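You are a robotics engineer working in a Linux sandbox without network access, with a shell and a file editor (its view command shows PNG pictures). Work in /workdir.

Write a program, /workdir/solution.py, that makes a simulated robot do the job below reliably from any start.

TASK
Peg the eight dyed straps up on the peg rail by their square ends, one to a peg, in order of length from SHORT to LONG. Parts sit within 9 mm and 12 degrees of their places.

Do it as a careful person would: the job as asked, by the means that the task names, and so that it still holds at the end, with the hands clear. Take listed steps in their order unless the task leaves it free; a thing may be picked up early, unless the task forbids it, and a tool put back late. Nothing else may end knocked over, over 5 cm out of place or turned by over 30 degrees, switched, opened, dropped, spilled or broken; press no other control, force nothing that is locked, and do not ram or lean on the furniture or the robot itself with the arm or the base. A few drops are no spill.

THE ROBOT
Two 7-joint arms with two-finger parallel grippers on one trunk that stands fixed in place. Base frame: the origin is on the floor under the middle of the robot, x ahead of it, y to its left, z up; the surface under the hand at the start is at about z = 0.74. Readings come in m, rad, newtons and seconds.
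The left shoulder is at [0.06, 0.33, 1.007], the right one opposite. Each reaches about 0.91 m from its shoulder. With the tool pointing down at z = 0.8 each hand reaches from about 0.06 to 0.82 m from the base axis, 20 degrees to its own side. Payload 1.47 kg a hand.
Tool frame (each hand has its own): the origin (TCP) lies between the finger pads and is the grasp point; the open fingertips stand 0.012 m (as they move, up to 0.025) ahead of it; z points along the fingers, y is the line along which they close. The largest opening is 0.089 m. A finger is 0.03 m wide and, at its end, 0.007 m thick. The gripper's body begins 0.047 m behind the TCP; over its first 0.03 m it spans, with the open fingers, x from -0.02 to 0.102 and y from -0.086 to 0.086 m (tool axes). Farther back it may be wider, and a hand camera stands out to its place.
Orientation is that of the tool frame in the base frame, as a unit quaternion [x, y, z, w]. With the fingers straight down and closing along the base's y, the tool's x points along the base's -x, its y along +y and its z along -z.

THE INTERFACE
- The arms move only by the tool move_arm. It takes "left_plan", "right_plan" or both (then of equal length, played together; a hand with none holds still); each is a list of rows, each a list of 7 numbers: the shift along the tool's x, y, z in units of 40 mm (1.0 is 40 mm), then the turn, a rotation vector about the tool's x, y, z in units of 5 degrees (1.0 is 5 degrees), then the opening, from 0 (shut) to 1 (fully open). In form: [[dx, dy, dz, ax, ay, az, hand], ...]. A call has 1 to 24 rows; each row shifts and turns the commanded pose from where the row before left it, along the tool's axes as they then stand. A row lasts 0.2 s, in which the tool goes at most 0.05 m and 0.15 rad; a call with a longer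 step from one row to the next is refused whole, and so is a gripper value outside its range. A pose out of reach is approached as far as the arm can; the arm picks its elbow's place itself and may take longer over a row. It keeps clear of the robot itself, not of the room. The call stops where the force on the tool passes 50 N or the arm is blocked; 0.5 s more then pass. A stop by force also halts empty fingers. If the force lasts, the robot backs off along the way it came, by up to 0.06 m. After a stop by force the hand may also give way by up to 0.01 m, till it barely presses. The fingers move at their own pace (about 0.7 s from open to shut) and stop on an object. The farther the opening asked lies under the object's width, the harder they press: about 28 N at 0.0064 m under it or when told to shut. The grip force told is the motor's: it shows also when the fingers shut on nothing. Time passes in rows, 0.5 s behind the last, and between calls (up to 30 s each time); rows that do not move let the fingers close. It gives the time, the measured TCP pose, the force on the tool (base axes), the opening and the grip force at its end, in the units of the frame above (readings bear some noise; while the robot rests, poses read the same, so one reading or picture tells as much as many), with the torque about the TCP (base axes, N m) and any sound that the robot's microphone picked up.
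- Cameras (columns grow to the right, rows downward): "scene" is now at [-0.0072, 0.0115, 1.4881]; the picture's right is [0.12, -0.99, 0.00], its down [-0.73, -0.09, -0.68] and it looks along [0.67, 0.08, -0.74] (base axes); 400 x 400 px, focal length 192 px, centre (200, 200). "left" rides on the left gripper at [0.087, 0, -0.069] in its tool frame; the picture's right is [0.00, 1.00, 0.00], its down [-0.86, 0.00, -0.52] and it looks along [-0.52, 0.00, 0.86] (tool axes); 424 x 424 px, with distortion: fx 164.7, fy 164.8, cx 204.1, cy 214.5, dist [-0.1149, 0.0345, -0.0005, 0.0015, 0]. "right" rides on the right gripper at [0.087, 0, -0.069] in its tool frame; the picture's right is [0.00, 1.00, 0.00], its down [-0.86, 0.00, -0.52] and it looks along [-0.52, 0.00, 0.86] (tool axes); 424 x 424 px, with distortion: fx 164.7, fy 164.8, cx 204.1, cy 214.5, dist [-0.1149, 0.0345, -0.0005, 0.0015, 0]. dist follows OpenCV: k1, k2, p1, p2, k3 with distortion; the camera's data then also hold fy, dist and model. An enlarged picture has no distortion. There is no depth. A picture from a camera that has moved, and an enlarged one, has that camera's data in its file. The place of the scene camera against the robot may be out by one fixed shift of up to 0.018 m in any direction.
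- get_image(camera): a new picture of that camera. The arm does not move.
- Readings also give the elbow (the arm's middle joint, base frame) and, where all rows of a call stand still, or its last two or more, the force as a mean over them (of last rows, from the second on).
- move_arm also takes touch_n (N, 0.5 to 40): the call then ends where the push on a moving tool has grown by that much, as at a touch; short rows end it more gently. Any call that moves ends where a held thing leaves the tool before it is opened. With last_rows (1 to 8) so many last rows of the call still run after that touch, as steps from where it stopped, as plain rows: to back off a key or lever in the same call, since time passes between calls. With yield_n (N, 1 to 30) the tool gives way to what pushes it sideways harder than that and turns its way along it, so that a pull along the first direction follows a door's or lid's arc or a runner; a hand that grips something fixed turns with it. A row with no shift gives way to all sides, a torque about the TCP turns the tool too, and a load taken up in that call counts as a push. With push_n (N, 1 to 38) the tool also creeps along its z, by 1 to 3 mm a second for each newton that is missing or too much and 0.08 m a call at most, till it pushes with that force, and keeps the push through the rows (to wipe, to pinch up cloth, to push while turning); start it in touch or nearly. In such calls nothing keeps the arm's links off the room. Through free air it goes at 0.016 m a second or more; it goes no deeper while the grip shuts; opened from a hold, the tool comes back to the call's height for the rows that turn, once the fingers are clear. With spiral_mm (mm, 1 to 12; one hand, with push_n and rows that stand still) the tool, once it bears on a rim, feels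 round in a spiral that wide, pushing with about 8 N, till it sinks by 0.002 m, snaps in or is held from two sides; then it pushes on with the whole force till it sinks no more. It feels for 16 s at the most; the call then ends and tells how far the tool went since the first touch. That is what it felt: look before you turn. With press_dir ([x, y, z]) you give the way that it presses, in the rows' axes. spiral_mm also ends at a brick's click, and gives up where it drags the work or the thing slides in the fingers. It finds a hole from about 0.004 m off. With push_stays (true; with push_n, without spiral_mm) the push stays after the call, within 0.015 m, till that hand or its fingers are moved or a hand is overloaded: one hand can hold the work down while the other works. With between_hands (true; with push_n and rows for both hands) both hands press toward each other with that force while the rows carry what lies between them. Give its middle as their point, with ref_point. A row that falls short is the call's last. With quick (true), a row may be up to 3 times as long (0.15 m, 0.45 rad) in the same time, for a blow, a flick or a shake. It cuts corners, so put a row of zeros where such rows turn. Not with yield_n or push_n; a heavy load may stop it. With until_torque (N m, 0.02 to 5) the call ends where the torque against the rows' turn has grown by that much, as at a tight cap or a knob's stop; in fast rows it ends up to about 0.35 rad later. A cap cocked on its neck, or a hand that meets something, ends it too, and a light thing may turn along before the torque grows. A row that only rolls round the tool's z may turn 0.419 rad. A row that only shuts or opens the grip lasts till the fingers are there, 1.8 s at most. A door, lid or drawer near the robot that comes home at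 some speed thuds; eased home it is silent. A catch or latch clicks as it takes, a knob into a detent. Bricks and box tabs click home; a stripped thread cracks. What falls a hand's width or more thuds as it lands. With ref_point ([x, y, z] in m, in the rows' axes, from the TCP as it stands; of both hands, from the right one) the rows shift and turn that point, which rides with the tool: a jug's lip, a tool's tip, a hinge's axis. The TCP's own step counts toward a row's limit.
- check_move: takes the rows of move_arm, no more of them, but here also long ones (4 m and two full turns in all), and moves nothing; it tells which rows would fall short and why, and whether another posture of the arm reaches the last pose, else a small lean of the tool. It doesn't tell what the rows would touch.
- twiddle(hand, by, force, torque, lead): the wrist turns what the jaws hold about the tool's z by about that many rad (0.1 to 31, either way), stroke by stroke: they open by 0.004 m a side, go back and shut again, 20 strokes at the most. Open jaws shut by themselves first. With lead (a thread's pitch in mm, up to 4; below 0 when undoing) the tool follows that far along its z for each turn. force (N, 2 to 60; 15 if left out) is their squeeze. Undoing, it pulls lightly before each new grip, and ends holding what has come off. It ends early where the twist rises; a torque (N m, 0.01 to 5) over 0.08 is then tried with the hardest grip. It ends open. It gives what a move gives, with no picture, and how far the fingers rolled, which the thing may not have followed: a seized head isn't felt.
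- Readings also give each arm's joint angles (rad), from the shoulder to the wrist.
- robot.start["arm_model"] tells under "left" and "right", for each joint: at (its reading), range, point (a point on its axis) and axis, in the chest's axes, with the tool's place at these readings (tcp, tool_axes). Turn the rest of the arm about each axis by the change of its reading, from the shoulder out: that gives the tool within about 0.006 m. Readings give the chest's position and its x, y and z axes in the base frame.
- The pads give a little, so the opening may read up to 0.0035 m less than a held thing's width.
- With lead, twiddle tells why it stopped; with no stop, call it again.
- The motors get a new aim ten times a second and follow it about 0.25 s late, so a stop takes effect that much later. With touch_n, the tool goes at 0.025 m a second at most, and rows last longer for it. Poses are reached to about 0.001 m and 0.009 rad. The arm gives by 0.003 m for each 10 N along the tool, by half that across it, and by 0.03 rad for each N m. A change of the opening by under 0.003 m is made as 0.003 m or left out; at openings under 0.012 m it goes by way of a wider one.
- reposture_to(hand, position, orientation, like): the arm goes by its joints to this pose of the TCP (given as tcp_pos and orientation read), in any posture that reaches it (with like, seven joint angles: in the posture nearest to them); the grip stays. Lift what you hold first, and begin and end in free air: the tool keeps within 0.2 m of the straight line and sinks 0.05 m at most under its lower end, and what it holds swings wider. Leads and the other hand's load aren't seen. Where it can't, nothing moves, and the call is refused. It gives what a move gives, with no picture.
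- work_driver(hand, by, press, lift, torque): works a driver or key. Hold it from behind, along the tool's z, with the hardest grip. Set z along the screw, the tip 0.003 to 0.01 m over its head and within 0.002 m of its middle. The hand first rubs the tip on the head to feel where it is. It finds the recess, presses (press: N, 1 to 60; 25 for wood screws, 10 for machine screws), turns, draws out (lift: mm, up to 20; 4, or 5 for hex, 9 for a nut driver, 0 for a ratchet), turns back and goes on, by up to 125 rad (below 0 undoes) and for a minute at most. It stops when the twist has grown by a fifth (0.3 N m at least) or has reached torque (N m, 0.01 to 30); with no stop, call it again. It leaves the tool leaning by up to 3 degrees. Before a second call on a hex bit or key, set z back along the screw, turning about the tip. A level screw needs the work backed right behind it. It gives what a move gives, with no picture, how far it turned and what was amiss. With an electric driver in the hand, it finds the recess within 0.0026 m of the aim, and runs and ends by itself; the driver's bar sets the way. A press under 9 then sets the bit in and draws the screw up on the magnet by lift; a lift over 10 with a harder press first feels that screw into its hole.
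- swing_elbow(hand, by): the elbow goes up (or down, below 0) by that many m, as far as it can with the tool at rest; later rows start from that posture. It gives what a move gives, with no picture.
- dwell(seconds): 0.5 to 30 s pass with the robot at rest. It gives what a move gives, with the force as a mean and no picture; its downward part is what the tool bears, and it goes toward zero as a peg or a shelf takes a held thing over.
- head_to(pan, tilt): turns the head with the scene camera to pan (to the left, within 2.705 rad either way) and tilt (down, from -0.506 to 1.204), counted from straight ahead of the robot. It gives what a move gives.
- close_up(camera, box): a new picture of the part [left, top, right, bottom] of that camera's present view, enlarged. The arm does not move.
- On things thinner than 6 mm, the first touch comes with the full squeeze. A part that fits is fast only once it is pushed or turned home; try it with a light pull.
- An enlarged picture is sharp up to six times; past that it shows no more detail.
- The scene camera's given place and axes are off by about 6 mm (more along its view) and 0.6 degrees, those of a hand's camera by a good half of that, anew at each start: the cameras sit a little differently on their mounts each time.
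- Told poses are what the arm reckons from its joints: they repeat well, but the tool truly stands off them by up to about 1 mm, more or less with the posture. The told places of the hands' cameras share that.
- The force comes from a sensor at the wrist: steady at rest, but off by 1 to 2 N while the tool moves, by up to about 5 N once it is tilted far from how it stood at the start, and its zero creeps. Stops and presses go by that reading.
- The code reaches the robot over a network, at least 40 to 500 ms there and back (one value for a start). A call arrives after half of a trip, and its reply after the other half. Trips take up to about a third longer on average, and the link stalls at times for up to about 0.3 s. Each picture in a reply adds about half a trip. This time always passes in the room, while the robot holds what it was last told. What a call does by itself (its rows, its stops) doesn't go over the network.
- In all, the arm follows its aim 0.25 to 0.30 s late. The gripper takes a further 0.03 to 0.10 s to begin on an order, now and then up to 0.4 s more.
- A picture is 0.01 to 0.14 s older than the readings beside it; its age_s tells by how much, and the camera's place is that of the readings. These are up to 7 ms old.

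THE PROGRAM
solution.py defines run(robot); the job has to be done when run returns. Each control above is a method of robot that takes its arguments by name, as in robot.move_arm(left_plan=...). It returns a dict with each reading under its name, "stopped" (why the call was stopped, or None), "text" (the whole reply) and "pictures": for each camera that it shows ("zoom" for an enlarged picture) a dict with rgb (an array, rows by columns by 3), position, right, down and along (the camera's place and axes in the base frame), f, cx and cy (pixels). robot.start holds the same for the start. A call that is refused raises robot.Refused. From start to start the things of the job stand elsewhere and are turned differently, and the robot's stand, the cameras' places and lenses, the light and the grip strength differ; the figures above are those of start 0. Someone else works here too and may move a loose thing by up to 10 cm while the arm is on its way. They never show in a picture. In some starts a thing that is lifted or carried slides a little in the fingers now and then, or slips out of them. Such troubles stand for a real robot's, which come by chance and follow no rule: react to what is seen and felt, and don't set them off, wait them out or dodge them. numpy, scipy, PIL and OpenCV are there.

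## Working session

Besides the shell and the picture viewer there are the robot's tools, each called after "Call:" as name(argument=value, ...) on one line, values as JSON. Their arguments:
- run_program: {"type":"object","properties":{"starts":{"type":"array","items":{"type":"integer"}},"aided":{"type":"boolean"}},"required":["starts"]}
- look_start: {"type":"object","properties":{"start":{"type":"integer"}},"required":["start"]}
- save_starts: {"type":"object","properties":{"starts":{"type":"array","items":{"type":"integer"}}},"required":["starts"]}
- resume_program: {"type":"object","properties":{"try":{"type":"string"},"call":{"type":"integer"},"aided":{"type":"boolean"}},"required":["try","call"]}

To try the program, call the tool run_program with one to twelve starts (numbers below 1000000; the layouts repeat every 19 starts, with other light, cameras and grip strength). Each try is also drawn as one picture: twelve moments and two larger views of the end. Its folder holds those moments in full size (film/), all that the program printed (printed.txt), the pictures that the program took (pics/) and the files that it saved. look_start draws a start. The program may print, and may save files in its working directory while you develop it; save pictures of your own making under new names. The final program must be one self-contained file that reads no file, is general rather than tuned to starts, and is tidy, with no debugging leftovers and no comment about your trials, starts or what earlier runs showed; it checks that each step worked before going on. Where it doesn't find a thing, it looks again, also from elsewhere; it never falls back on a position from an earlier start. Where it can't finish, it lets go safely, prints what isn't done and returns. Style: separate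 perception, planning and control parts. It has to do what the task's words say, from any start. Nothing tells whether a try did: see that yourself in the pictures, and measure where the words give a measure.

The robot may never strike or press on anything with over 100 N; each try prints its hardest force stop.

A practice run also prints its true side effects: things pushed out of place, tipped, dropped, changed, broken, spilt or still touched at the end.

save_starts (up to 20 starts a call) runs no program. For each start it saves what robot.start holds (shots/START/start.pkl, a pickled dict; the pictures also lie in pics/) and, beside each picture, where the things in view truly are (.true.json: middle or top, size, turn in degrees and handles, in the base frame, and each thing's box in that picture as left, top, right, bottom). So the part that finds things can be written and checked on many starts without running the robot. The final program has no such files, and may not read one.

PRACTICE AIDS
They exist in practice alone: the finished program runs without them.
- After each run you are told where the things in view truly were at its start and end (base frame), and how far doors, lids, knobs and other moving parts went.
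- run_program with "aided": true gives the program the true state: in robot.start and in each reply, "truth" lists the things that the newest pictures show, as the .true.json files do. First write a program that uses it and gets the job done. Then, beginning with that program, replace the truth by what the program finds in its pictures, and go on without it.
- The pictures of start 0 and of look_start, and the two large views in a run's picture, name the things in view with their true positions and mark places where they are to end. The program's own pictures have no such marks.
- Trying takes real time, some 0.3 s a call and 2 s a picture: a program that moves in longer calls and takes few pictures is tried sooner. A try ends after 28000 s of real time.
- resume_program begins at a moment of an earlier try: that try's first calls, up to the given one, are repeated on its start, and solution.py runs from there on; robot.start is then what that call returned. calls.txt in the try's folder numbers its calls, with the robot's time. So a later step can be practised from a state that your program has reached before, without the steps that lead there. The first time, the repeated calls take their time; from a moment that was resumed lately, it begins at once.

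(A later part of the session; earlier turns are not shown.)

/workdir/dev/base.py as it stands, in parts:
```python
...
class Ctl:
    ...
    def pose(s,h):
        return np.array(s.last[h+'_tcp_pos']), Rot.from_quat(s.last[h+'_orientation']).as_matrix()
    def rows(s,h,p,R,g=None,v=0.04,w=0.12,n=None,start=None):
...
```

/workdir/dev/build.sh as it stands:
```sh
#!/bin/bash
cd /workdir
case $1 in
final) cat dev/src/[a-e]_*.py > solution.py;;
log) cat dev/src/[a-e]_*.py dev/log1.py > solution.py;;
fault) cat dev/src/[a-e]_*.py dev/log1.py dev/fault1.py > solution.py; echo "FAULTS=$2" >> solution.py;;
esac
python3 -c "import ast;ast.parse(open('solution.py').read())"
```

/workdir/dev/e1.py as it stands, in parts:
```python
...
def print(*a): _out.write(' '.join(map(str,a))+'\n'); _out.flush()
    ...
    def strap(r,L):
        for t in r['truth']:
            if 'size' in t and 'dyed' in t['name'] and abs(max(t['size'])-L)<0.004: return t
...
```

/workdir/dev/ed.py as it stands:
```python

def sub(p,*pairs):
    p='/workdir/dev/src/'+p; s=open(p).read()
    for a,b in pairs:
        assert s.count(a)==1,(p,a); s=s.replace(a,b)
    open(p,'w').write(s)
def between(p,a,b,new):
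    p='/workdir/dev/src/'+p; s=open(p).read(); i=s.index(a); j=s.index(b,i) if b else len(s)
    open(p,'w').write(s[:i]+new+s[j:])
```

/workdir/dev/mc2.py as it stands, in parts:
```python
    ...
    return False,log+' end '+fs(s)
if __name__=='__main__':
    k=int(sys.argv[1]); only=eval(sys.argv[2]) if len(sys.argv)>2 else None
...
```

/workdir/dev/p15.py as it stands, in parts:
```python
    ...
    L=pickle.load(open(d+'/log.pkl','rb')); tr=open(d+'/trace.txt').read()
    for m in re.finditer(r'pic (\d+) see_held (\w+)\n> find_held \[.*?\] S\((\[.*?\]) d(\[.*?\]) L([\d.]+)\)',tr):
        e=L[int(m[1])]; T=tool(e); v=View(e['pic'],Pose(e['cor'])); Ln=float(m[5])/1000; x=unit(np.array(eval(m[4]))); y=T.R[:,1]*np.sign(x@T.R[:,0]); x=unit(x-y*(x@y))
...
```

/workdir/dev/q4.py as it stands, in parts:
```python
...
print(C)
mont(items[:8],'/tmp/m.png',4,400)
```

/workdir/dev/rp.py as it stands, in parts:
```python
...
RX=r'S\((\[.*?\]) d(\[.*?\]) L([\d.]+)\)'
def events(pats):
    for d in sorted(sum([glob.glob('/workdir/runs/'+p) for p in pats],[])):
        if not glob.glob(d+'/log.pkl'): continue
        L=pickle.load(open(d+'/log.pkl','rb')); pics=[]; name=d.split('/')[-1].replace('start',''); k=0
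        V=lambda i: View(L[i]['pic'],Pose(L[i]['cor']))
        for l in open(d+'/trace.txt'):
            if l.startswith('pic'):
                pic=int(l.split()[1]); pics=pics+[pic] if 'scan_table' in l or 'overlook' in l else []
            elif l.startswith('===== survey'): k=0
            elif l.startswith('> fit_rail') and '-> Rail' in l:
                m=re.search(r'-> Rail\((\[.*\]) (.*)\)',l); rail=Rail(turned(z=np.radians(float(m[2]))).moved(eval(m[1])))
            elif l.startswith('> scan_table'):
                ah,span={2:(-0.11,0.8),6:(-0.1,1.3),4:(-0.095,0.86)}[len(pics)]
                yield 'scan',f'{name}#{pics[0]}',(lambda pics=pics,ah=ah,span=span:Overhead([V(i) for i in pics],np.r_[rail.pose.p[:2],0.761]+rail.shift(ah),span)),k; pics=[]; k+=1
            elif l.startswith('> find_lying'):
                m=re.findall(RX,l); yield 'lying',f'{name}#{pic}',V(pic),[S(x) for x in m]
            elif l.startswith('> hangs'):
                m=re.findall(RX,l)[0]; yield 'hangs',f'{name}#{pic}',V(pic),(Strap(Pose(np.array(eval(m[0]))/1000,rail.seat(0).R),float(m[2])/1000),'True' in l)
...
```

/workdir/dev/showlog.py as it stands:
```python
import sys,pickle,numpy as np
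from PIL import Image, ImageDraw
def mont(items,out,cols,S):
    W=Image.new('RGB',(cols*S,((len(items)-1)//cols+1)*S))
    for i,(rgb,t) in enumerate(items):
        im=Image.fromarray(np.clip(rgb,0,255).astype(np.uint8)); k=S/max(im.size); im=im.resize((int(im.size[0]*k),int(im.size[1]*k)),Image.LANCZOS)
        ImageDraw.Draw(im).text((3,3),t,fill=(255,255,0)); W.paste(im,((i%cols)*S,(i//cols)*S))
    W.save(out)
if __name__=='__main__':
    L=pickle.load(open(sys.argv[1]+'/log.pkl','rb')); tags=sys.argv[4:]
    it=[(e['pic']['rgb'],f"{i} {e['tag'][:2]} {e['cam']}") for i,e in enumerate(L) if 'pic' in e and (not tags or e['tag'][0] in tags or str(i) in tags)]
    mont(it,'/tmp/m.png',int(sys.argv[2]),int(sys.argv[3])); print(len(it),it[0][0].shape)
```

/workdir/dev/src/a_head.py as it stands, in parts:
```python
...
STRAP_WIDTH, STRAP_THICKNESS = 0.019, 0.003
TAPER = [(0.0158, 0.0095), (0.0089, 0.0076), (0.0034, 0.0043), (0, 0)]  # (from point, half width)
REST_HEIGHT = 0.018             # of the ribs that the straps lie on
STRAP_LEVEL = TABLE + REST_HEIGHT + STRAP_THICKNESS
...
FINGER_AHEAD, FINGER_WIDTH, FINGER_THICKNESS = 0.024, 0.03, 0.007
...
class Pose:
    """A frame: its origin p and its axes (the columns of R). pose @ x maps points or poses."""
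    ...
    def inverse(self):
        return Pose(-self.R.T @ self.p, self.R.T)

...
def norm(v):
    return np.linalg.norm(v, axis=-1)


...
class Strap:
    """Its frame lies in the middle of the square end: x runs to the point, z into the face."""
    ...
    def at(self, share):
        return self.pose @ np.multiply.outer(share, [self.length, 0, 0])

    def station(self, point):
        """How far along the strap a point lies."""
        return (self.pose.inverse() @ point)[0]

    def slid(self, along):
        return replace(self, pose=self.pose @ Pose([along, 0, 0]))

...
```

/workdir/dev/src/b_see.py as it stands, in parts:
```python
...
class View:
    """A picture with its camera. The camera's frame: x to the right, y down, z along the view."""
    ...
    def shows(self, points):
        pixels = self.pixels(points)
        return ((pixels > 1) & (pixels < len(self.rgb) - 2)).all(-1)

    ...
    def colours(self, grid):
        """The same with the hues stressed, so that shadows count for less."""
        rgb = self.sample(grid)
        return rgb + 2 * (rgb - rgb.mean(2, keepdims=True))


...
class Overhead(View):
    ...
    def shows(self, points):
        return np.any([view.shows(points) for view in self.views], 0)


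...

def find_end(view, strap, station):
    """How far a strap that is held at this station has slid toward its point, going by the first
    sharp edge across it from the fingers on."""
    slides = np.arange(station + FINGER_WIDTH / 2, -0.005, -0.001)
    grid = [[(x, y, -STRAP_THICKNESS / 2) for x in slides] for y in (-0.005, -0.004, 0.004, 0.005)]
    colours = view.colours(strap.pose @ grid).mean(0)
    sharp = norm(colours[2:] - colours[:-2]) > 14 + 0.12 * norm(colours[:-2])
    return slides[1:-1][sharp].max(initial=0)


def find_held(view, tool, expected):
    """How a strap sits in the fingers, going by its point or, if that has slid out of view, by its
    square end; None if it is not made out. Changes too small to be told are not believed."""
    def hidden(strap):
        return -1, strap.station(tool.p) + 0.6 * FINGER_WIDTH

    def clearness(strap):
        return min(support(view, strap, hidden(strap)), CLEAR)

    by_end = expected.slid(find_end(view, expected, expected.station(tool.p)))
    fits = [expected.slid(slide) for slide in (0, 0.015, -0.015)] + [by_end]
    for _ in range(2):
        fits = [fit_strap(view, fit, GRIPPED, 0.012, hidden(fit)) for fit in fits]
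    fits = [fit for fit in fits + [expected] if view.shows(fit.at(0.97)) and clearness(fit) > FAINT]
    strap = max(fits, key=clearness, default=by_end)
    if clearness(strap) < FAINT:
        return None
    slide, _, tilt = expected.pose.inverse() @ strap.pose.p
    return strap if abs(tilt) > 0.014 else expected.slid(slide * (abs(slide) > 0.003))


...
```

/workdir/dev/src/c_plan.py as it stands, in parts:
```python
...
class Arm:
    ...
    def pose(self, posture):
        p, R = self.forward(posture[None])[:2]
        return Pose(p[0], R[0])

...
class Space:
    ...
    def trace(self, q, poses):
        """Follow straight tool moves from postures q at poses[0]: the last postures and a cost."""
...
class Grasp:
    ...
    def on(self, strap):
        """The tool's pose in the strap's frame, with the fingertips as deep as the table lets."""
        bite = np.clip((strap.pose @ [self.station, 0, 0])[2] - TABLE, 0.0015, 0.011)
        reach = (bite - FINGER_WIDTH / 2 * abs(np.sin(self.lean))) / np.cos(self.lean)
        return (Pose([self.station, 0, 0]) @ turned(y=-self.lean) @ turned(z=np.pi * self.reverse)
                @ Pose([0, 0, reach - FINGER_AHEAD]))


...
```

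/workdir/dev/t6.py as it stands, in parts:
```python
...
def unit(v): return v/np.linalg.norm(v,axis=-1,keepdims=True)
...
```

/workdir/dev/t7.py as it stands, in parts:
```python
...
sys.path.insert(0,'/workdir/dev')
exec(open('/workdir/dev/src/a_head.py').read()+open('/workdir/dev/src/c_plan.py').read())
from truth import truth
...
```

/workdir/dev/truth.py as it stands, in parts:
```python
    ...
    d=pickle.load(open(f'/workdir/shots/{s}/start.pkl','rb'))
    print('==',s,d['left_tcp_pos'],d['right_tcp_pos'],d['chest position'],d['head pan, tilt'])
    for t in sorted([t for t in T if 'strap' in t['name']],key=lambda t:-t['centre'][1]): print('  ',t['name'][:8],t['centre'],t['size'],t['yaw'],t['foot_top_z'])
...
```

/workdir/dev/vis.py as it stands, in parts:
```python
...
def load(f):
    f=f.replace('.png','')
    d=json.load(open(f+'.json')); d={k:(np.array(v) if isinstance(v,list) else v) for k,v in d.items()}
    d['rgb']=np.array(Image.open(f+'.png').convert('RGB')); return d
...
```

```bash
cd /workdir/dev && cat > q7.py <<'E'
from rp import *
def helds(pats):
    for d in sorted(sum([glob.glob('/workdir/runs/'+p) for p in pats],[])):
        if not glob.glob(d+'/log.pkl'): continue
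        L=pickle.load(open(d+'/log.pkl','rb')); name=d.split('/')[-1].replace('start','')
        for l in open(d+'/trace.txt'):
            if l.startswith('pic'): pic=int(l.split()[1])
            elif l.startswith('> find_held'):
                e=L[pic]; h=e['cam']; tool=Pose(e['reading'][h+'_tcp_pos'],Rotation.from_quat(e['reading'][h+'_orientation']).as_matrix())
                out=[]
                for m in re.findall(RX,l):
                    a=unit(np.array(eval(m[1]))); y=tool.R[:,1]; y=unit(y-a*(a@y)); z=np.cross(a,y)
                    if z@tool.R[:,2]<0: y,z=-y,-z
                    out.append(Strap(Pose(np.array(eval(m[0]))/1000,np.column_stack([a,y,z])),float(m[2])/1000))
                yield f'{name}#{pic}',View(e['pic'],Pose(e['cor'])),tool,out[0],(out[1] if len(out)>1 else None)
if __name__=='__main__':
    back=np.arange(0,0.09,0.0005); rows=[]; vis={}
    for name,v,tool,ex,got in helds(['040*','044*','046*']):
        if got is None: continue
        g=[[(got.length-b,y,-0.0015) for b in back] for y in (-0.005,0,0.005)]
        c=v.colours(got.pose@g); rows.append((got.length,norm(c[1]-(c[0]+c[2])/2)))
        xs=np.arange(0,0.3,0.001); lean=round(np.degrees(np.arcsin(-(tool.inverse()@ex.pose).R[2,0]))/7.4)
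        st=ex.station(tool@[0,0,0.013]); vis.setdefault(lean,[]).append(xs[v.shows(ex.at((st+xs)/ex.length))].max())
    for k in sorted(vis): print(k,len(vis[k]),np.percentile(vis[k],[0,10,50,90,100]))
    rows.sort(key=lambda r:r[0]); A=np.array([r[1] for r in rows]); p=np.median(A,0)
    print(len(A),[(round(b*1000,1),int(x)) for b,x in zip(back,p) if x>20])
    mont([(np.repeat(np.clip(np.repeat(A,3,1)*3,0,255)[...,None],3,2),'')],'/tmp/m.png',1,640)
E
OMP_NUM_THREADS=1 python3 q7.py
```

```text
-1 5 [0.126  0.1296 0.135  0.1356 0.136 ]
0 298 [0.11  0.116 0.122 0.128 0.131]
1 67 [0.104 0.105 0.117 0.122 0.123]
2 63 [0.102 0.102 0.109 0.117 0.119]
3 34 [0.1    0.1031 0.112  0.117  0.119 ]
467 [(np.float64(0.0), 55), (np.float64(0.5), 104), (np.float64(1.0), 121), (np.float64(1.5), 126), (np.float64(2.0), 126), (np.float64(2.5), 123), (np.float64(3.0), 114), (np.float64(3.5), 100), (np.float64(4.0), 83), (np.float64(4.5), 67), (np.float64(5.0), 45), (np.float64(5.5), 21), (np.float64(26.0), 49), (np.float64(26.5), 112), (np.float64(27.0), 148), (np.float64(27.5), 148), (np.float64(28.0), 127), (np.float64(28.5), 87), (np.float64(29.0), 48), (np.float64(29.5), 22), (np.float64(42.0), 60), (np.float64(42.5), 109), (np.float64(43.0), 132), (np.float64(43.5), 113), (np.float64(44.0), 79), (np.float64(44.5), 57), (np.float64(45.0), 41), (np.float64(45.5), 20), (np.float64(57.5), 23), (np.float64(58.0), 50), (np.float64(58.5), 76), (np.float64(59.0), 80), (np.float64(59.5), 67), (np.float64(60.0), 63), (np.float64(60.5), 52), (np.float64(61.0), 32)]
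```

View /tmp/m.png

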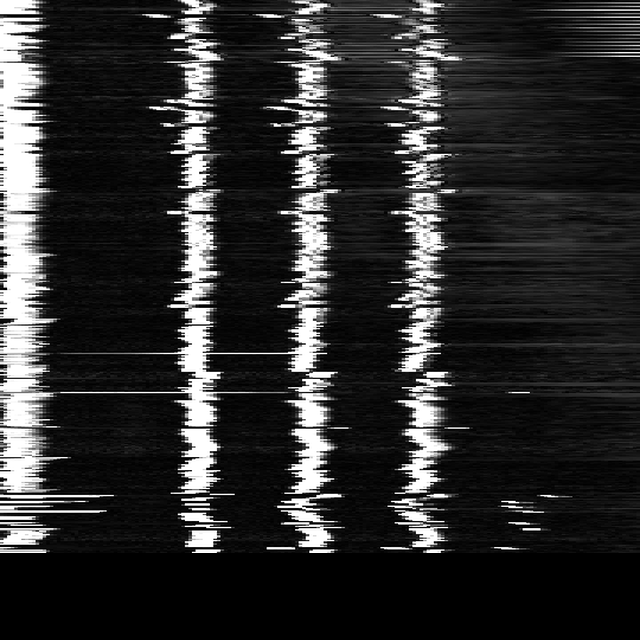

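```bash
cd /workdir/dev && python3 - <<'E'
from ed import *
sub('a_head.py',('REST_HEIGHT = 0.018 ','HOLES = (0.0275, 0.0435, 0.0595)                                        # from the point\nREST_HEIGHT = 0.018 '))
between('b_see.py','def find_end(','def find_held(','''def find_slide(view, strap, station):
    """How far a strap that is held at this station has slid toward its point, going by its row of
    holes or else by its square end: the first sharp edge across it from the fingers on."""
    def colours(stations, lanes):
        return view.colours(strap.pose @ [[(x, y, -STRAP_THICKNESS / 2) for x in stations]
                                          for y in lanes])

    slides = np.arange(-0.03, 0.05, 0.0005)
    strips = np.array([colours(strap.length - hole + slides, (0, -0.005, 0.005)) for hole in HOLES])
    marks = ndimage.gaussian_filter1d(norm(strips[:, 1:] - strips[:, :1]).min(1), 2).min(0)
    if marks.max() > 6 + 2 * np.median(marks):
        return slides[marks.argmax()]
    slides = np.arange(station + FINGER_WIDTH / 2, -0.005, -0.001)
    face = colours(slides, (-0.005, -0.004, 0.004, 0.005)).mean(0)
    sharp = norm(face[2:] - face[:-2]) > 14 + 0.12 * norm(face[:-2])
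    return slides[1:-1][sharp].max(initial=0)


''')
sub('b_see.py',
('''going by its point or, if that has slid out of view, by its
    square end; None if it is not made out. Changes too small to be told are not believed."""''','''going by its point if that is in view; None if it is not
    made out. Changes too small to be told are not believed."""'''),
('by_end = expected.slid(find_end(','rough = expected.slid(find_slide('),
('+ [by_end]','+ [rough]'),('default=by_end','default=rough'))
E
cat > q8.py <<'E'
from q7 import *
k=int(sys.argv[1]); S_=[]; nohole=0
for i,(name,v,tool,ex,got) in enumerate(helds([['03[5-9]*','046*','042*','043*'],['040*','044*']][k])):
    st=ex.station(tool.p); sl=find_slide(v,ex,st)
    slides=np.arange(-0.03,0.05,0.0005)
    strips=np.array([v.colours(ex.pose@[[(x,y,-0.0015) for x in ex.length-h+slides] for y in (0,-.005,.005)]) for h in HOLES])
    m=ndimage.gaussian_filter1d(norm(strips[:,1:]-strips[:,:1]).min(1),2).min(0); hole=m.max()>6+2*np.median(m); nohole+=not hole
    old=None if got is None else ex.station(got.pose.p)
    if hole and old is not None: S_.append((sl-old,ex.length))
    if old is None or abs(sl-old)>0.0045 or not hole or abs(old)>0.006:
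        new=find_held(v,tool,ex)
        print(name,'L%.0f'%(ex.length*1000),'H' if hole else 'e','%.0f/%.0f'%(m.max(),np.median(m)),'rough %.0f'%(sl*1000),'old',old is not None and round(old*1000),'new',new is not None and round(ex.station(new.pose.p)*1000),'pt' if v.shows(ex.slid(sl).at(0.97)) else '--')
S_=np.array(S_); print(i,'nohole',nohole,np.percentile(S_[:,0]*1000,[2,16,50,84,98]).round(1),np.percentile(S_[S_[:,1]>0.19,0]*1000,[2,16,50,84,98]).round(1))
E
export OMP_NUM_THREADS=1; python3 q8.py 0 > /tmp/o0 2>&1 & python3 q8.py 1 > /tmp/o1 2>&1; wait; cat /tmp/o0 /tmp/o1 | awk '{printf "%s%s", $0, (NR%2?"  ||  ":"\n")}'
```

```text
035_798265#19 L141 H 98/5 rough 5 old 0 new 0 pt  ||  037_36#30 L170 e 7/5 rough 73 old 73 new 73 --
037_36#31 L170 H 112/7 rough 21 old 0 new 21 --  ||  037_36#46 L199 e 6/4 rough 0 old 15 new 14 pt
037_36#47 L199 e 5/4 rough 0 old False new 8 pt  ||  038_25#30 L169 e 5/3 rough 69 old 69 new 69 --
038_25#31 L169 e 7/4 rough 0 old 0 new 0 --  ||  038_25#46 L199 e 6/3 rough 77 old 77 new 77 --
038_25#47 L199 e 7/3 rough 0 old 0 new 0 --  ||  038_28#47 L200 e 6/5 rough 65 old 64 new 65 --
038_28#48 L200 e 12/6 rough 0 old 0 new 0 --  ||  038_33#30 L170 e 5/4 rough 65 old 65 new 65 --
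038_33#31 L170 e 8/4 rough 0 old 0 new 0 --  ||  038_33#46 L201 e 6/5 rough 73 old 73 new 73 --
038_33#47 L201 H 42/5 rough 45 old 0 new False --  ||  038_33#52 L201 H 131/5 rough 7 old 7 new 7 pt
042_608068#9 L110 H 77/7 rough 6 old 0 new 0 pt  ||  042_608068#10 L110 H 57/4 rough 6 old 0 new 0 pt
042_608068#11 L110 H 66/5 rough 6 old 0 new 0 pt  ||  046_339645#46 L216 H 136/3 rough 1 old 11 new 0 --
046_339645#47 L216 H 139/3 rough -12 old 0 new -12 --  ||  046_339645#60 L215 H 89/3 rough -2 old 15 new 0 --
046_339645#61 L215 H 83/4 rough -18 old 0 new -18 --  ||  046_339645#73 L216 H 158/3 rough -1 old 12 new 0 --
046_339645#74 L216 H 117/3 rough -14 old 0 new -14 --  ||  046_339645#85 L216 H 139/3 rough -2 old 13 new 0 --
046_339645#86 L216 H 134/3 rough -15 old 0 new -15 --  ||  046_339645#99 L215 H 90/3 rough 2 old 14 new 0 --
046_339645#100 L215 H 86/4 rough -13 old 0 new -13 --  ||  046_339645#108 L215 H 101/3 rough 1 old 13 new 0 --
046_339645#109 L215 H 100/4 rough -13 old 0 new -13 --  ||  046_339645#117 L215 H 50/3 rough -1 old 12 new 0 --
046_339645#118 L215 H 62/4 rough -15 old 0 new -15 --  ||  505 nohole 12 [-12.7  -0.5   0.    1.    3.5] [-15.  -1.   0.   1.   2.]
040_228146#9 L110 H 71/4 rough 7 old 0 new 0 pt  ||  040_228146#10 L110 H 60/2 rough 6 old 0 new 0 pt
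040_228146#11 L110 H 71/5 rough 5 old 0 new 0 pt  ||  040_247035#49 L200 e 5/3 rough 48 old 48 new 48 --
044_25#49 L184 e 4/3 rough 64 old 64 new 64 --  ||  044_28#51 L186 e 6/4 rough 36 old 36 new 36 --
044_33#49 L187 e 6/4 rough 74 old 74 new 74 --  ||  044_608068#14 L125 H 73/5 rough 5 old 0 new 0 pt
044_608068#15 L125 H 64/3 rough 5 old 0 new 0 pt  ||  044_608068#20 L141 e 7/2 rough 3 old 0 new 0 pt
044_608068#46 L185 e 4/3 rough 70 old 70 new 70 --  ||  412 nohole 6 [-1.5 -0.5  0.   1.5  3.5] [-1.5 -1.   0.   1.   1.5]
```

```bash
cd /workdir/dev && python3 - <<'E'
from ed import *
sub('b_see.py',('''    if marks.max() > 6 + 2 * np.median(marks):
''','''    marks = (marks - 2 * np.median(marks)) * view.shows(strap.slid(-HOLES[0]).at(1) + np.outer(slides, strap.pose.R[:, 0]))
    if marks.max() > 6:
'''))
sub('b_see.py',('''    marks = (marks - 2 * np.median(marks)) * view.shows(strap.slid(-HOLES[0]).at(1) + np.outer(slides, strap.pose.R[:, 0]))
''','''    shown = view.shows(strap.at(1 + (slides - HOLES[0]) / strap.length))
    marks = (marks - 2 * np.median(marks)) * shown
'''))
E
sed -i 's/hole=m.max()>6+2\*np.median(m)/hole=((m-2*np.median(m))*v.shows(ex.at(1+(slides-HOLES[0])\/ex.length))).max()>6/' q8.py
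export OMP_NUM_THREADS=1; cp /tmp/o0 /tmp/p0; cp /tmp/o1 /tmp/p1; python3 q8.py 0 > /tmp/o0 2>&1 & python3 q8.py 1 > /tmp/o1 2>&1; wait; diff /tmp/p0 /tmp/o0; diff /tmp/p1 /tmp/o1
python3 mkres.py 046_start339645 "[0,1,2,3,4]" "[0,1,2,3,4,5]" 1 | cut -c1-60
```

```text
3c3
< 037_36#31 L170 H 112/7 rough 21 old 0 new 21 --
---
> 037_36#31 L170 e 112/7 rough 0 old 0 new 0 --
15c15
< 038_33#47 L201 H 42/5 rough 45 old 0 new False --
---
> 038_33#47 L201 e 42/5 rough 1 old 0 new 0 --
34c34
< 505 nohole 12 [-12.7  -0.5   0.    1.    3.5] [-15.  -1.   0.   1.   2.]
---
> 505 nohole 14 [-12.7  -0.5   0.    1.    3. ] [-15.  -1.   0.   1.   2.]
808227 ('[0.6804, -0.0999, 1.0267]', '-0.16') {'scene': [0.0
```

Call:
resume_program(try="045_start339645", call=261)

```text
start 339645: the program ran to its end; ended at 649 s after 196 calls; force stops 0; side effects: none; picture: runs/047_start339645/film.png
truly, at the start (base frame, m): black dyed short strap middle [0.53, -0.182, 0.759], turned -79.0 degrees; brown dyed short strap middle [0.491, 0.023, 0.759], turned -79.0 degrees; black dyed short strap middle [0.55, -0.284, 0.759], turned -79.0 degrees; beige dyed short strap middle [0.511, -0.08, 0.759], turned -79.0 degrees; brown dyed short strap middle [0.481, 0.074, 0.759], turned -79.0 degrees; black dyed short strap middle [0.54, -0.233, 0.759], turned -79.0 degrees; red dyed short strap middle [0.501, -0.029, 0.759], turned -79.0 degrees; black dyed short strap middle [0.52, -0.131, 0.759], turned -79.0 degrees; first rail peg jaw middle [0.675, 0.11, 1.022], turned to -0.0 degrees (shut 0.0, open 27.0); second rail peg jaw middle [0.675, 0.05, 1.022], turned to -0.0 degrees (shut 0.0, open 27.0); third rail peg jaw middle [0.675, -0.01, 1.022], turned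 to -0.0 degrees (shut 0.0, open 27.0); fourth rail peg jaw middle [0.675, -0.07, 1.022], turned to -0.0 degrees (shut 0.0, open 27.0); sixth rail peg jaw middle [0.675, -0.19, 1.022], turned to -0.0 degrees (shut 0.0, open 27.0); seventh rail peg jaw middle [0.675, -0.25, 1.022], turned to -0.0 degrees (shut 0.0, open 27.0); fifth rail peg jaw middle [0.675, -0.13, 1.022], turned to -0.0 degrees (shut 0.0, open 27.0); eighth rail peg jaw middle [0.675, -0.31, 1.022], turned to -0.0 degrees (shut 0.0, open 27.0)
truly, at the end (base frame, m): black dyed short strap middle [0.679, 0.109, 0.956], turned -90.0 degrees; brown dyed short strap middle [0.679, 0.05, 0.948], turned -90.0 degrees; black dyed short strap middle [0.679, -0.01, 0.941], turned -90.0 degrees; beige dyed short strap middle [0.679, -0.07, 0.932], turned -90.0 degrees; brown dyed short strap middle [0.679, -0.129, 0.926], turned -90.0 degrees; black dyed short strap middle [0.679, -0.19, 0.917], turned 90.0 degrees; red dyed short strap middle [0.679, -0.25, 0.909], turned -90.0 degrees; black dyed short strap middle [0.679, -0.31, 0.903], turned -90.0 degrees; eighth rail peg jaw middle [0.674, -0.31, 1.022], turned to 5.3 degrees (shut 0.0, open 27.0); seventh rail peg jaw middle [0.675, -0.25, 1.022], turned to 5.0 degrees (shut 0.0, open 27.0); sixth rail peg jaw middle [0.675, -0.19, 1.022], turned to 4.9 degrees (shut 0.0, open 27.0); fifth rail peg jaw middle [0.675, -0.13, 1.022], turned to 5.0 degrees (shut 0.0, open 27.0); first rail peg jaw middle [0.675, 0.11, 1.022], turned to 5.5 degrees (shut 0.0, open 27.0); fourth rail peg jaw middle [0.675, -0.07, 1.022], turned to 4.8 degrees (shut 0.0, open 27.0)
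truly, parts that move: first rail peg jaw turns from 0 (shut) to 27 (open) degrees: -0 at the start, -0 to 22.6 on the way, 5.5 at the end; second rail peg jaw turns from 0 (shut) to 27 (open) degrees: -0 at the start, -0 to 17.9 on the way, 4.8 at the end; third rail peg jaw turns from 0 (shut) to 27 (open) degrees: -0 at the start, -0 to 17.7 on the way, 4.8 at the end; fourth rail peg jaw turns from 0 (shut) to 27 (open) degrees: -0 at the start, -0 to 17.7 on the way, 4.8 at the end; sixth rail peg jaw turns from 0 (shut) to 27 (open) degrees: -0 at the start, -0 to 19.1 on the way, 4.9 at the end; seventh rail peg jaw turns from 0 (shut) to 27 (open) degrees: -0 at the start, -0 to 20 on the way, 5 at the end; fifth rail peg jaw turns from 0 (shut) to 27 (open) degrees: -0 at the start, -0 to 18.9 on the way, 5 at the end; eighth rail peg jaw turns from 0 (shut) to 27 (open) degrees: -0 at the start, -0 to 19.1 on the way, 5.3 at the end
All straps hang in their pegs, from SHORT to LONG.
```

```bash
cd /workdir && dev/build.sh final; d=runs/047_start339645; grep -E "===== (drag|survey)|find_standing|SETBACK|SOUND|> approach|> drag|cpu" $d/trace.txt | cut -c1-90 | tr '\n' '|'; echo; awk '/===== drag/{f=1} f{print} /> drag/{exit}' $d/trace.txt | cut -c1-150
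```

```text
===== survey _|> approach 5 -> None|===== drag _ 5|> drag 5 -> None|===== survey _|> approach 5 -> None|===== drag _ 5|> drag 5 -> None|===== survey _|> approach 5 -> right 0.147 34 rev=False peg=False|> approach 5 -> left 0.085 15 rev=False peg=True|> approach 6 -> left 0.092 0 rev=False peg=True|> approach 7 -> right 0.100 8 rev=False peg=True|===== survey _|cpu 31.70203689|
===== drag _ 5
t362.4 move r [0.3199, -0.3038, 1.1498] F [0.4, -0.1, -0.5] w 0.0119  
t364.8 repo r [0.3924, -0.2212, 1.1177] F [0.5, 0.0, -0.4] w 0.0119 dq 0.01 
t366.4 repo r [0.4573, -0.1584, 1.0807] F [0.4, -0.2, -0.3] w 0.0119 dq 0.01 
t368.1 repo r [0.5139, -0.125, 1.0233] F [0.7, 0.0, -0.6] w 0.0119 dq 0.02 
t369.7 repo r [0.5534, -0.1261, 0.9395] F [0.4, -0.2, -0.3] w 0.0119 dq 0.09 
t371.3 repo r [0.5603, -0.1638, 0.8383] F [0.4, 0.0, -0.4] w 0.0119 dq 0.02 
t374.1 move r [0.6898, -0.1643, 0.7936] F [0.5, 0.0, -0.5] w 0.0119  
t375.6 move r [0.6901, -0.1641, 0.7885] F [0.5, 0.2, -0.1] w 0.0119  stopped in row 4 (right hand): the force on the tool changed by as much as was as
t376.4 move r [0.69, -0.1642, 0.7882] F [0.5, 0.0, 2.5] w 0.0119  
t377.9 move r [0.6674, -0.1637, 0.7869] F [0.6, 0.0, -0.6] w 0.0119  
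t378.8 move r [0.6672, -0.1641, 0.7932] F [0.6, 0.1, -0.6] w 0.0119  
t381.2 move r [0.5605, -0.1634, 0.8379] F [0.7, -0.1, -0.3] w 0.0119  
> drag 5 -> None
```

```bash
cd /workdir && dev/build.sh final; python3 dev/lint.py; awk 'length>100' solution.py; wc -l solution.py; grep -n "HOLES\|LOW_SWINGS" solution.py; ls runs | sed 's/.*start//' | sort -n | uniq | tr '\n' ' '
```

```text
unused run 1552
undefined set()
spacing 46 'y\n\n'
1560 lines 'r pegs, from SHORT to LONG.")\n'
1560 solution.py
26:HOLES = (0.0275, 0.0435, 0.0595)                                        # from the point
491:    strips = np.array([colours(strap.length - hole + slides, (0, -0.005, 0.005)) for hole in HOLES])
493:    shown = view.shows(strap.at(1 + (slides - HOLES[0]) / strap.length))
546:LOW_SWINGS = (0, 0.4, -0.4, 0.2, -0.2, 0.8, -0.8, 1.15, -1.15)
931:            strokes(rail, strap, slot, others), LOW_SWINGS, LOW_HOLDS[1:], HANDS):
3 4 11 18 20 22 25 28 29 33 35 36 37 38 40 43 190 1008 1907 2035 2859 3110 3810 4508 4762 5714 5799 6668 7611 8565 9517 19000 19025 19047 19060 61234 72006 83109 83151 94561 95058 105000 114135 133024 133250 152178 171027 190143 209069 216003 228146 244564 247035 266251 285251 304030 323224 327777 339645 363403 399258 430020 437057 445438 456022 475253 494066 494280 513223 532261 551188 570227 589248 608068 627260 665262 684149 697436 703069 776129 798265 884156 906109 915336 931264 
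```

```bash
cd /workdir && sed -n 1,420p solution.py
```

```text
"""Peg eight straps up on a rail by their square ends, in order of length from SHORT to LONG.

One hand takes a strap by its edges and holds it upright under its peg. The other presses the peg
open; the strap is raised into it, and let go once a light pull shows that the peg holds it.
Lengths are in metres, angles in radians and forces in newtons.
"""
from dataclasses import dataclass, replace
from functools import lru_cache
from itertools import islice, product

import cv2
import numpy as np
from scipy import ndimage
from scipy.optimize import least_squares, linear_sum_assignment
from scipy.spatial.transform import Rotation

HANDS = ("left", "right")
OTHER = {"left": "right", "right": "left"}
SIDE = {"left": 1, "right": -1}
UP = np.array([0.0, 0.0, 1.0])

TABLE = 0.74
COUNT = 8
STRAP_WIDTH, STRAP_THICKNESS = 0.019, 0.003
TAPER = [(0.0158, 0.0095), (0.0089, 0.0076), (0.0034, 0.0043), (0, 0)]  # (from point, half width)
HOLES = (0.0275, 0.0435, 0.0595)                                        # from the point
REST_HEIGHT = 0.018             # of the ribs that the straps lie on
STRAP_LEVEL = TABLE + REST_HEIGHT + STRAP_THICKNESS
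REST_DEPTH = 0.09               # over these ribs
PEG_PITCH, PEG_WIDTH = 0.06, 0.013
PEG_TIP = (-0.0048, -0.035)     # lower front edge of a peg: (ahead of, above) its hinge
PEG_TAIL = (-0.0115, 0.032)     # upper front edge
SEAT = (-0.001, -0.0135)        # square end of a strap that is pegged up
SIGN_OFFSET = 0.26              # from the middle of the rail to the middle of a sign
SAME_LENGTH = 0.007             # measures that differ by less are of one strap

FULL_OPENING, OPENING = 0.089, 0.036
FINGER_AHEAD, FINGER_WIDTH, FINGER_THICKNESS = 0.024, 0.03, 0.007
PAD_CORNER, TIP_CORNER = (-0.015, 0.021), (0.014, 0.024)    # (x, z) of the fingers' outline


class Setback(Exception):
    """A step did not work out."""


# ======================================================================================= geometry

class Pose:
    """A frame: its origin p and its axes (the columns of R). pose @ x maps points or poses."""

    def __init__(self, p=(0, 0, 0), R=np.eye(3)):
        self.p, self.R = np.array(p, float), np.array(R, float)

    def __matmul__(self, other):
        if isinstance(other, Pose):
            return Pose(self @ other.p, self.R @ other.R)
        return np.asarray(other) @ self.R.T + self.p

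    def inverse(self):
        return Pose(-self.R.T @ self.p, self.R.T)

    def moved(self, shift):
        return Pose(self.p + shift, self.R)

    def turn_to(self, other):
        """The rotation vector, in own axes, that leads to the other's orientation."""
        return Rotation.from_matrix(self.R.T @ other.R).as_rotvec()

    def toward(self, other, share):
        return (self @ turned(*self.turn_to(other) * share)).moved((other.p - self.p) * share)


def turned(x=0.0, y=0.0, z=0.0):
    return Pose(R=Rotation.from_rotvec([x, y, z]).as_matrix())


def norm(v):
    return np.linalg.norm(v, axis=-1)


def unit(v):
    return v / (norm(v)[..., None] + 1e-12)


@dataclass
class Strap:
    """Its frame lies in the middle of the square end: x runs to the point, z into the face."""
    pose: Pose
    length: float
    on_edge: bool = False       # then the frame only marks the line of its upper edge

    def at(self, share):
        return self.pose @ np.multiply.outer(share, [self.length, 0, 0])

    def station(self, point):
        """How far along the strap a point lies."""
        return (self.pose.inverse() @ point)[0]

    def slid(self, along):
        return replace(self, pose=self.pose @ Pose([along, 0, 0]))

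    def is_near(self, other):
        return norm(self.at([0, 1]) - other.at([0, 1])).max() < 0.012

    def covers(self, points):
        local = self.pose.inverse() @ points - (self.length / 2, 0, 0)
        return (abs(local[:, :2]) < (self.length / 2 + 0.01, STRAP_WIDTH / 2)).all()


@dataclass
class Rail:
    """Its frame lies amid the pegs' hinges: x away from the robot, y to the left, z up."""
    pose: Pose

    def peg(self, index, point=(0, 0)):
        """A point (ahead of, above) the hinge of a peg; pegs count from the left."""
        return self.pose @ [point[0], ((COUNT - 1) / 2 - index) * PEG_PITCH, point[1]]

    def shift(self, ahead=0.0, left=0.0, up=0.0):
        return self.pose.R @ [ahead, left, up]

    def seat(self, index):
        """The pose of a strap that hangs in this peg."""
        return Pose(self.peg(index, SEAT), self.pose.R @ turned(y=np.pi / 2).R)

    def depth(self, points):
        """How far points lie behind the plane that the straps hang in."""
        return (points - self.pose.p) @ self.pose.R[:, 0]


# ===================================================================================== perception

CLEAR, FAINT = 0.38, 0.25    # support needed to find a strap, and to confirm an expected one

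# How far a fit may shift a strap, turn it (both in its own axes) and change its length.
LEVEL = np.array([0.01, 0.01, 0, 0, 0, 0.1, 0.02])
LOOSE = np.array([0.01, 0.01, 0.01, 0, 0.1, 0.1, 0.02])
GRIPPED = np.array([0.01, 0.001, 0.0005, 0, 0.15, 0.01, 0])
PEGGED = np.array([0.01, 0.01, 0, 0, 0, 0.1, 0])


class View:
    """A picture with its camera. The camera's frame: x to the right, y down, z along the view."""

    def __init__(self, picture, correction=Pose()):
        axes = np.column_stack([picture["right"], picture["down"], picture["along"]])
        self.pose = Pose(picture["position"], Rotation.from_matrix(axes).as_matrix()) @ correction
        self.focal = np.array([picture["f"], picture.get("fy", picture["f"])])
        self.centre = np.array([picture["cx"], picture["cy"]]) - 0.5
        self.radial = picture.get("dist", (0, 0))[:2]
        self.rgb = np.asarray(picture["rgb"], np.float32)

    def pixels(self, points):
        local = self.pose.inverse() @ points
        flat = local[..., :2] / np.maximum(local[..., 2:], 1e-3)
        square = np.minimum((flat ** 2).sum(-1, keepdims=True), 3)
        bend = 1 + self.radial[0] * square + self.radial[1] * square ** 2
        return flat * bend * self.focal + self.centre

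    def rays(self, pixels):
        """The directions of these pixels of an undistorted view."""
        flat = (pixels - self.centre) / self.focal
        return np.insert(flat, 2, 1, axis=-1) @ self.pose.R.T

    def on_level(self, pixels, height):
        rays = self.rays(pixels)
        return self.pose.p + rays * (height - self.pose.p[2]) / np.minimum(rays[..., 2:], -1e-3)

    def pixel_size(self, points):
        return abs((points - self.pose.p) @ self.pose.R[:, 2:]) / self.focal[0]

    def shows(self, points):
        pixels = self.pixels(points)
        return ((pixels > 1) & (pixels < len(self.rgb) - 2)).all(-1)

    def sample(self, grid):
        """What is seen at a two-dimensional array of points."""
        return cv2.remap(self.rgb, self.pixels(grid).astype(np.float32), None, cv2.INTER_LINEAR,
                         borderMode=cv2.BORDER_REPLICATE)

    def colours(self, grid):
        """The same with the hues stressed, so that shadows count for less."""
        rgb = self.sample(grid)
        return rgb + 2 * (rgb - rgb.mean(2, keepdims=True))


def patches(mask, least):
    """Boxes (left, top, right, bottom) round the patches of a mask that have so many pixels."""
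    stats = cv2.connectedComponentsWithStats(mask.astype(np.uint8))[2][1:]
    stats = stats[stats[:, 4] >= least]
    return np.c_[stats[:, :2], stats[:, :2] + stats[:, 2:4]] - 0.5


def mount_correction(view, tool, opening):
    """How a hand's camera truly sits on its mount, from the dark fingers before a light ground."""
    brightness = cv2.blur(view.rgb, (3, 3)).max(2)
    boxes = patches(brightness < 0.55 * np.percentile(brightness, 75), brightness.size / 25)
    if len(boxes) != 2:
        return None
    left, right = boxes[boxes[:, 0].argsort()]
    marks = tool @ [(PAD_CORNER[0], -opening / 2, PAD_CORNER[1]),
                    (PAD_CORNER[0], opening / 2, PAD_CORNER[1]), (TIP_CORNER[0], 0, TIP_CORNER[1])]

    def misfit(shift):
        pixels = view.pixels(marks - view.pose.R @ shift)
        return pixels[(0, 1, 2), (0, 0, 1)] - (left[2], right[0], (left[1] + right[1]) / 2)

    shift = least_squares(misfit, np.zeros(3)).x
    return Pose(shift) if norm(shift) < 0.02 else None


def peg_spots(view):
    """The middles of the strongly coloured patches in a view; wood's hues do not count."""
    rgb = cv2.GaussianBlur(view.rgb, (0, 0), 0.7)
    brightness = rgb.min(2)
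    red, green, blue = (rgb / np.median(rgb[brightness >= np.percentile(brightness, 80)], 0)).T
    excess = np.max([blue - np.maximum(red, green), green - red, 0.8 * (red - 2 * green + blue)], 0)
    boxes = patches((excess > 0.08 + 0.1 * (red + green + blue)).T, 12)
    return (boxes[:, :2] + boxes[:, 2:]) / 2


def find_rail(view):
    """The rail, roughly: a level row of evenly spaced coloured spots, seen from above."""
    rays = view.rays(peg_spots(view))
    rays = rays[rays[:, 2] < -0.1]
    rays /= -rays[:, 2:]
    best, least = None, 0.15 * PEG_PITCH
    for first, last in product(rays, rays):
        across = first - last
        if across[1] <= abs(across[0]):
            continue
        drop = (COUNT - 1) * PEG_PITCH / norm(across)
        error = drop * norm(np.linspace(first, last, COUNT)[:, None] - rays).min(1).max()
        middle = view.pose.p + drop * (first + last) / 2
        if error < least and middle[2] > TABLE + 0.15:
            best, least = Rail(turned(z=np.arctan2(-across[0], across[1])).moved(middle)), error
    return best


def fit_rail(views, rail):
    """The rail that fits the pegs in these views best, or None if they do not bear it out."""
    corners = np.array([[rail.pose.inverse() @ rail.peg(index, (face * ahead, above))
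                         + (0, side * PEG_WIDTH / 2, 0)
                         for ahead, above in (PEG_TIP, PEG_TAIL)
                         for face in (1, -1) for side in (1, -1)] for index in range(COUNT)])

    def middle(view, index, change):
        pixels = view.pixels(rail.pose @ turned(z=change[3]).moved(change[:3]) @ corners[index])
        return (pixels.min(0) + pixels.max(0)) / 2

    def misfit(change):
        offsets = [spots - middle(view, index, change) for view, spots, index in pegs]
        return np.concatenate([offset[norm(offset).argmin()] for offset in offsets])

    sightings = [(view, peg_spots(view)) for view in views]
    for _ in range(2):
        pegs = [(view, spots, index) for view, spots in sightings for index in range(COUNT)
                if len(spots) and view.shows(rail.pose @ corners[index]).all()]
        if len(pegs) < 4:
            return None
        fit = least_squares(misfit, np.zeros(4), loss="soft_l1", x_scale=0.01)
        rail = Rail(rail.pose @ turned(z=fit.x[3]).moved(fit.x[:3]))
    return rail if np.median(abs(fit.fun)) < 3 else None


def read_sign(view, rail, side):
    """How much better the sign at one end of the rail reads as SHORT than as LONG."""
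    up, left = np.mgrid[0.035:0:-0.0005, 0.04:-0.04:-0.0005]
    grid = np.dstack([np.full_like(up, 0.006), left + side * SIGN_OFFSET, up])
    darkness = -view.sample(rail.pose @ grid).mean(2)

    def match(word):
        ink = cv2.putText(np.zeros((80, 300), np.uint8), word, (10, 60), cv2.FONT_HERSHEY_SIMPLEX,
                          2, 255, 9)
        x, y, width, height = cv2.boundingRect(ink)
        ink = cv2.resize(ink[y:y + height, x:x + width], (106, 24), interpolation=cv2.INTER_AREA)
        return cv2.matchTemplate(darkness, ink.astype(np.float32), cv2.TM_CCOEFF_NORMED).max()

    return match("SHORT") - match("LONG")


class Overhead(View):
    """Views from one place, joined into one that looks straight down: a pixel to a millimetre."""

    def __init__(self, views, middle, span):
        eye, size = views[0].pose.p, int(1000 * span)
        offset = 1000 * (middle - eye)
        super().__init__({"position": eye, "right": (0, -1, 0), "down": (-1, 0, 0), "along": -UP,
                          "f": -offset[2], "cx": size / 2 + offset[1], "cy": size / 2 + offset[0],
                          "rgb": np.zeros((size, size, 3))})
        self.views = views
        grid = self.on_level(np.indices((size, size)).T, middle[2])
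        for view in views:
            self.rgb = np.where(view.shows(grid)[..., None], view.sample(grid), self.rgb)

    def shows(self, points):
        return np.any([view.shows(points) for view in self.views], 0)


@lru_cache
def outline(length):
    """Points round a strap's face, in its frame: on the edge, their outward directions, points of
    the face close by, and which part of the strap they belong to."""
    corners = np.array([(0, 0, 0), (0, STRAP_WIDTH / 2, 0), (0.008, STRAP_WIDTH / 2, 0)]
                       + [(length - back, half, 0) for back, half in TAPER])
    counts, parts = (3, 2, 24, 1, 2, 2), ("end", "corners", "sides", "sides", "point", "point")
    edge = np.repeat(np.arange(len(counts)), counts)
    share = np.concatenate([(np.arange(count) + 0.5) / count for count in counts])
    along = np.diff(corners, axis=0)[edge]
    half = corners[edge] + along * share[:, None] - UP * STRAP_THICKNESS / 2
    points, outward = (np.r_[some, some * (1, -1, 1)] for some in (half, unit(np.cross(UP, along))))
    face = np.clip(points, (0.012, -0.004, -1), (length - 0.018, 0.004, 1))
    return points, outward, face, np.tile(np.repeat(parts, counts), 2)


def in_sight(view, strap, hidden):
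    """Which points of a strap's outline a view shows, if this stretch of the strap is hidden."""
    points = outline(strap.length)[0]
    return view.shows(strap.pose @ points) & (np.digitize(points[:, 0], hidden) != 1)


def support(view, strap, hidden=(0, 0)):
    """How clearly the view shows the least clear part of this strap's outline: 1 at best."""
    shown = in_sight(view, strap, hidden)
    if shown.sum() < 16:
        return 0.0
    points, outward, face, part = (values[shown] for values in outline(strap.length))
    margin = outward * (0.0008 + 1.2 * view.pixel_size(strap.pose @ points))
    face, inner, outer = view.colours(strap.pose @ [face, points - margin, points + margin])
    inner, outer = norm(inner - face), norm(outer - face)
    clearness = (outer - inner) / (outer + inner + 8)
    return min(clearness[part == kind].mean() for kind in set(part))


def find_edges(view, strap, reach):
    """Where the face's colour ends within reach of the outline (with no reach: the sharpest edges
    right at it). Gives their pixels and normals; these are zero where there is no edge."""
    points, outward, face, _ = outline(strap.length)
    points, outward = strap.pose @ points, outward @ strap.pose.R.T
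    pixel = view.pixel_size(points)
    offsets = np.linspace(-1, 1, 61) * np.maximum(reach, 1.5 * pixel)
    inner, outer = (view.colours(points[:, None] + outward[:, None] * (offsets + s)[..., None])
                    for s in (-pixel, pixel))
    strength = step = norm(outer - inner)
    if reach:
        colours = view.colours(strap.pose @ face[:, None])
        colours = [np.median(colours[abs(face[:, 0] - x) < 3 * reach], 0) for x in face[:, 0]]
        strength = 1 / (norm(inner - colours) + 30) - 1 / (norm(outer - colours) + 30)
    best = ndimage.gaussian_filter1d(strength, 3, mode="constant").argmax(1)
    best = np.arange(len(best)), best
    edges = points + outward * offsets[best][:, None]
    pixels = view.pixels(edges)
    tangents = unit(view.pixels(edges + 1e-4 * np.cross(strap.pose.R[:, 2], outward)) - pixels)
    return pixels, tangents[:, ::-1] * (1, -1) * (step[best] > 7)[:, None]


def fit_strap(view, strap, spread, reach=0.008, hidden=(0, 0)):
    """Fit a strap's outline, but for a hidden stretch, to the edges within reach."""
    def varied(x):
        change = x * spread
        length = strap.length + change[6]
        middle = turned(*change[3:6]).moved(change[:3] + (strap.length / 2, 0, 0))
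        return Strap(strap.pose @ middle @ Pose([-length / 2, 0, 0]), length)

    def misfit(x):
        trial = varied(x)
        errors = ((view.pixels(trial.pose @ outline(trial.length)[0]) - edges) * normals).sum(1)
        return np.r_[leeway * np.arcsinh(errors[shown] / leeway), 0.5 * x]

    x = np.zeros(len(spread))
    for within in (reach, reach / 2, reach / 4, 0):
        shown, leeway = in_sight(view, varied(x), hidden), 0.3 + 100 * within
        edges, normals = find_edges(view, varied(x), within)
        x = least_squares(misfit, x, max_nfev=20).x
    return varied(x)


def best_run(gains):
    """The first and last index of the run with the greatest sum, and that sum."""
    sums = np.r_[0, np.cumsum(gains)]
    last = (sums - np.minimum.accumulate(sums)).argmax()
    first = sums[:last + 1].argmin()
    return first, last - 1, sums[last] - sums[first]


def find_bands(view, height):
    """Plain, level bands of a strap's width along straight edges: their ends, best first."""
    detector = cv2.createLineSegmentDetector()
    lines = [detector.detect(view.rgb[..., k].astype(np.uint8))[0] for k in (0, 2)]
    lines = np.reshape([line for some in lines if some is not None for line in some], (-1, 2, 2))
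    stations = np.arange(-0.24, 0.24, 0.002)
    lanes = np.array([-0.7, -0.33, -0.16, 0.16, 0.33, 0.7]) * STRAP_WIDTH
    bands = []
    for (a, b), side in product(view.on_level(lines, height), (1, -1)):
        if not 0.025 < norm(b - a) < 0.3:
            continue
        along = unit(b - a)
        across = np.cross(UP, along)
        spine = (a + b + side * STRAP_WIDTH * across) / 2 + np.outer(stations, along)
        strip = view.colours(spine[:, None] + np.outer(lanes, across))
        face = strip[:, 1:-1].mean(1)
        colour = np.median(face[abs(stations) < norm(b - a) / 2], 0)
        alike = (norm(face - colour) < 20 + 0.22 * norm(colour)) & view.shows(spine)
        edged = (norm(strip[:, (0, -1)] - face[:, None]).min(1)
                 > 8 + 2 * norm(strip[:, 1:-1] - face[:, None]).max(1))
        first, last, score = best_run(np.where(alike, np.where(edged, 1, -0.4), -0.7))
        if score > 25:
            bands.append((score, spine[first], spine[last]))
    return [band[1:] for band in sorted(bands, key=lambda band: -band[0])]


def lying_between(square, point):
    """The level strap whose upper face runs between these points."""
    along = unit(point - square)
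    axes = np.column_stack([along, np.cross(along, UP), -UP])
    return Strap(Pose(square - UP * STRAP_THICKNESS / 2, axes), norm(point - square))


def levelled(view, strap, height):
    """The strap that looks the same in this view, but lies level at this height over the table."""
```

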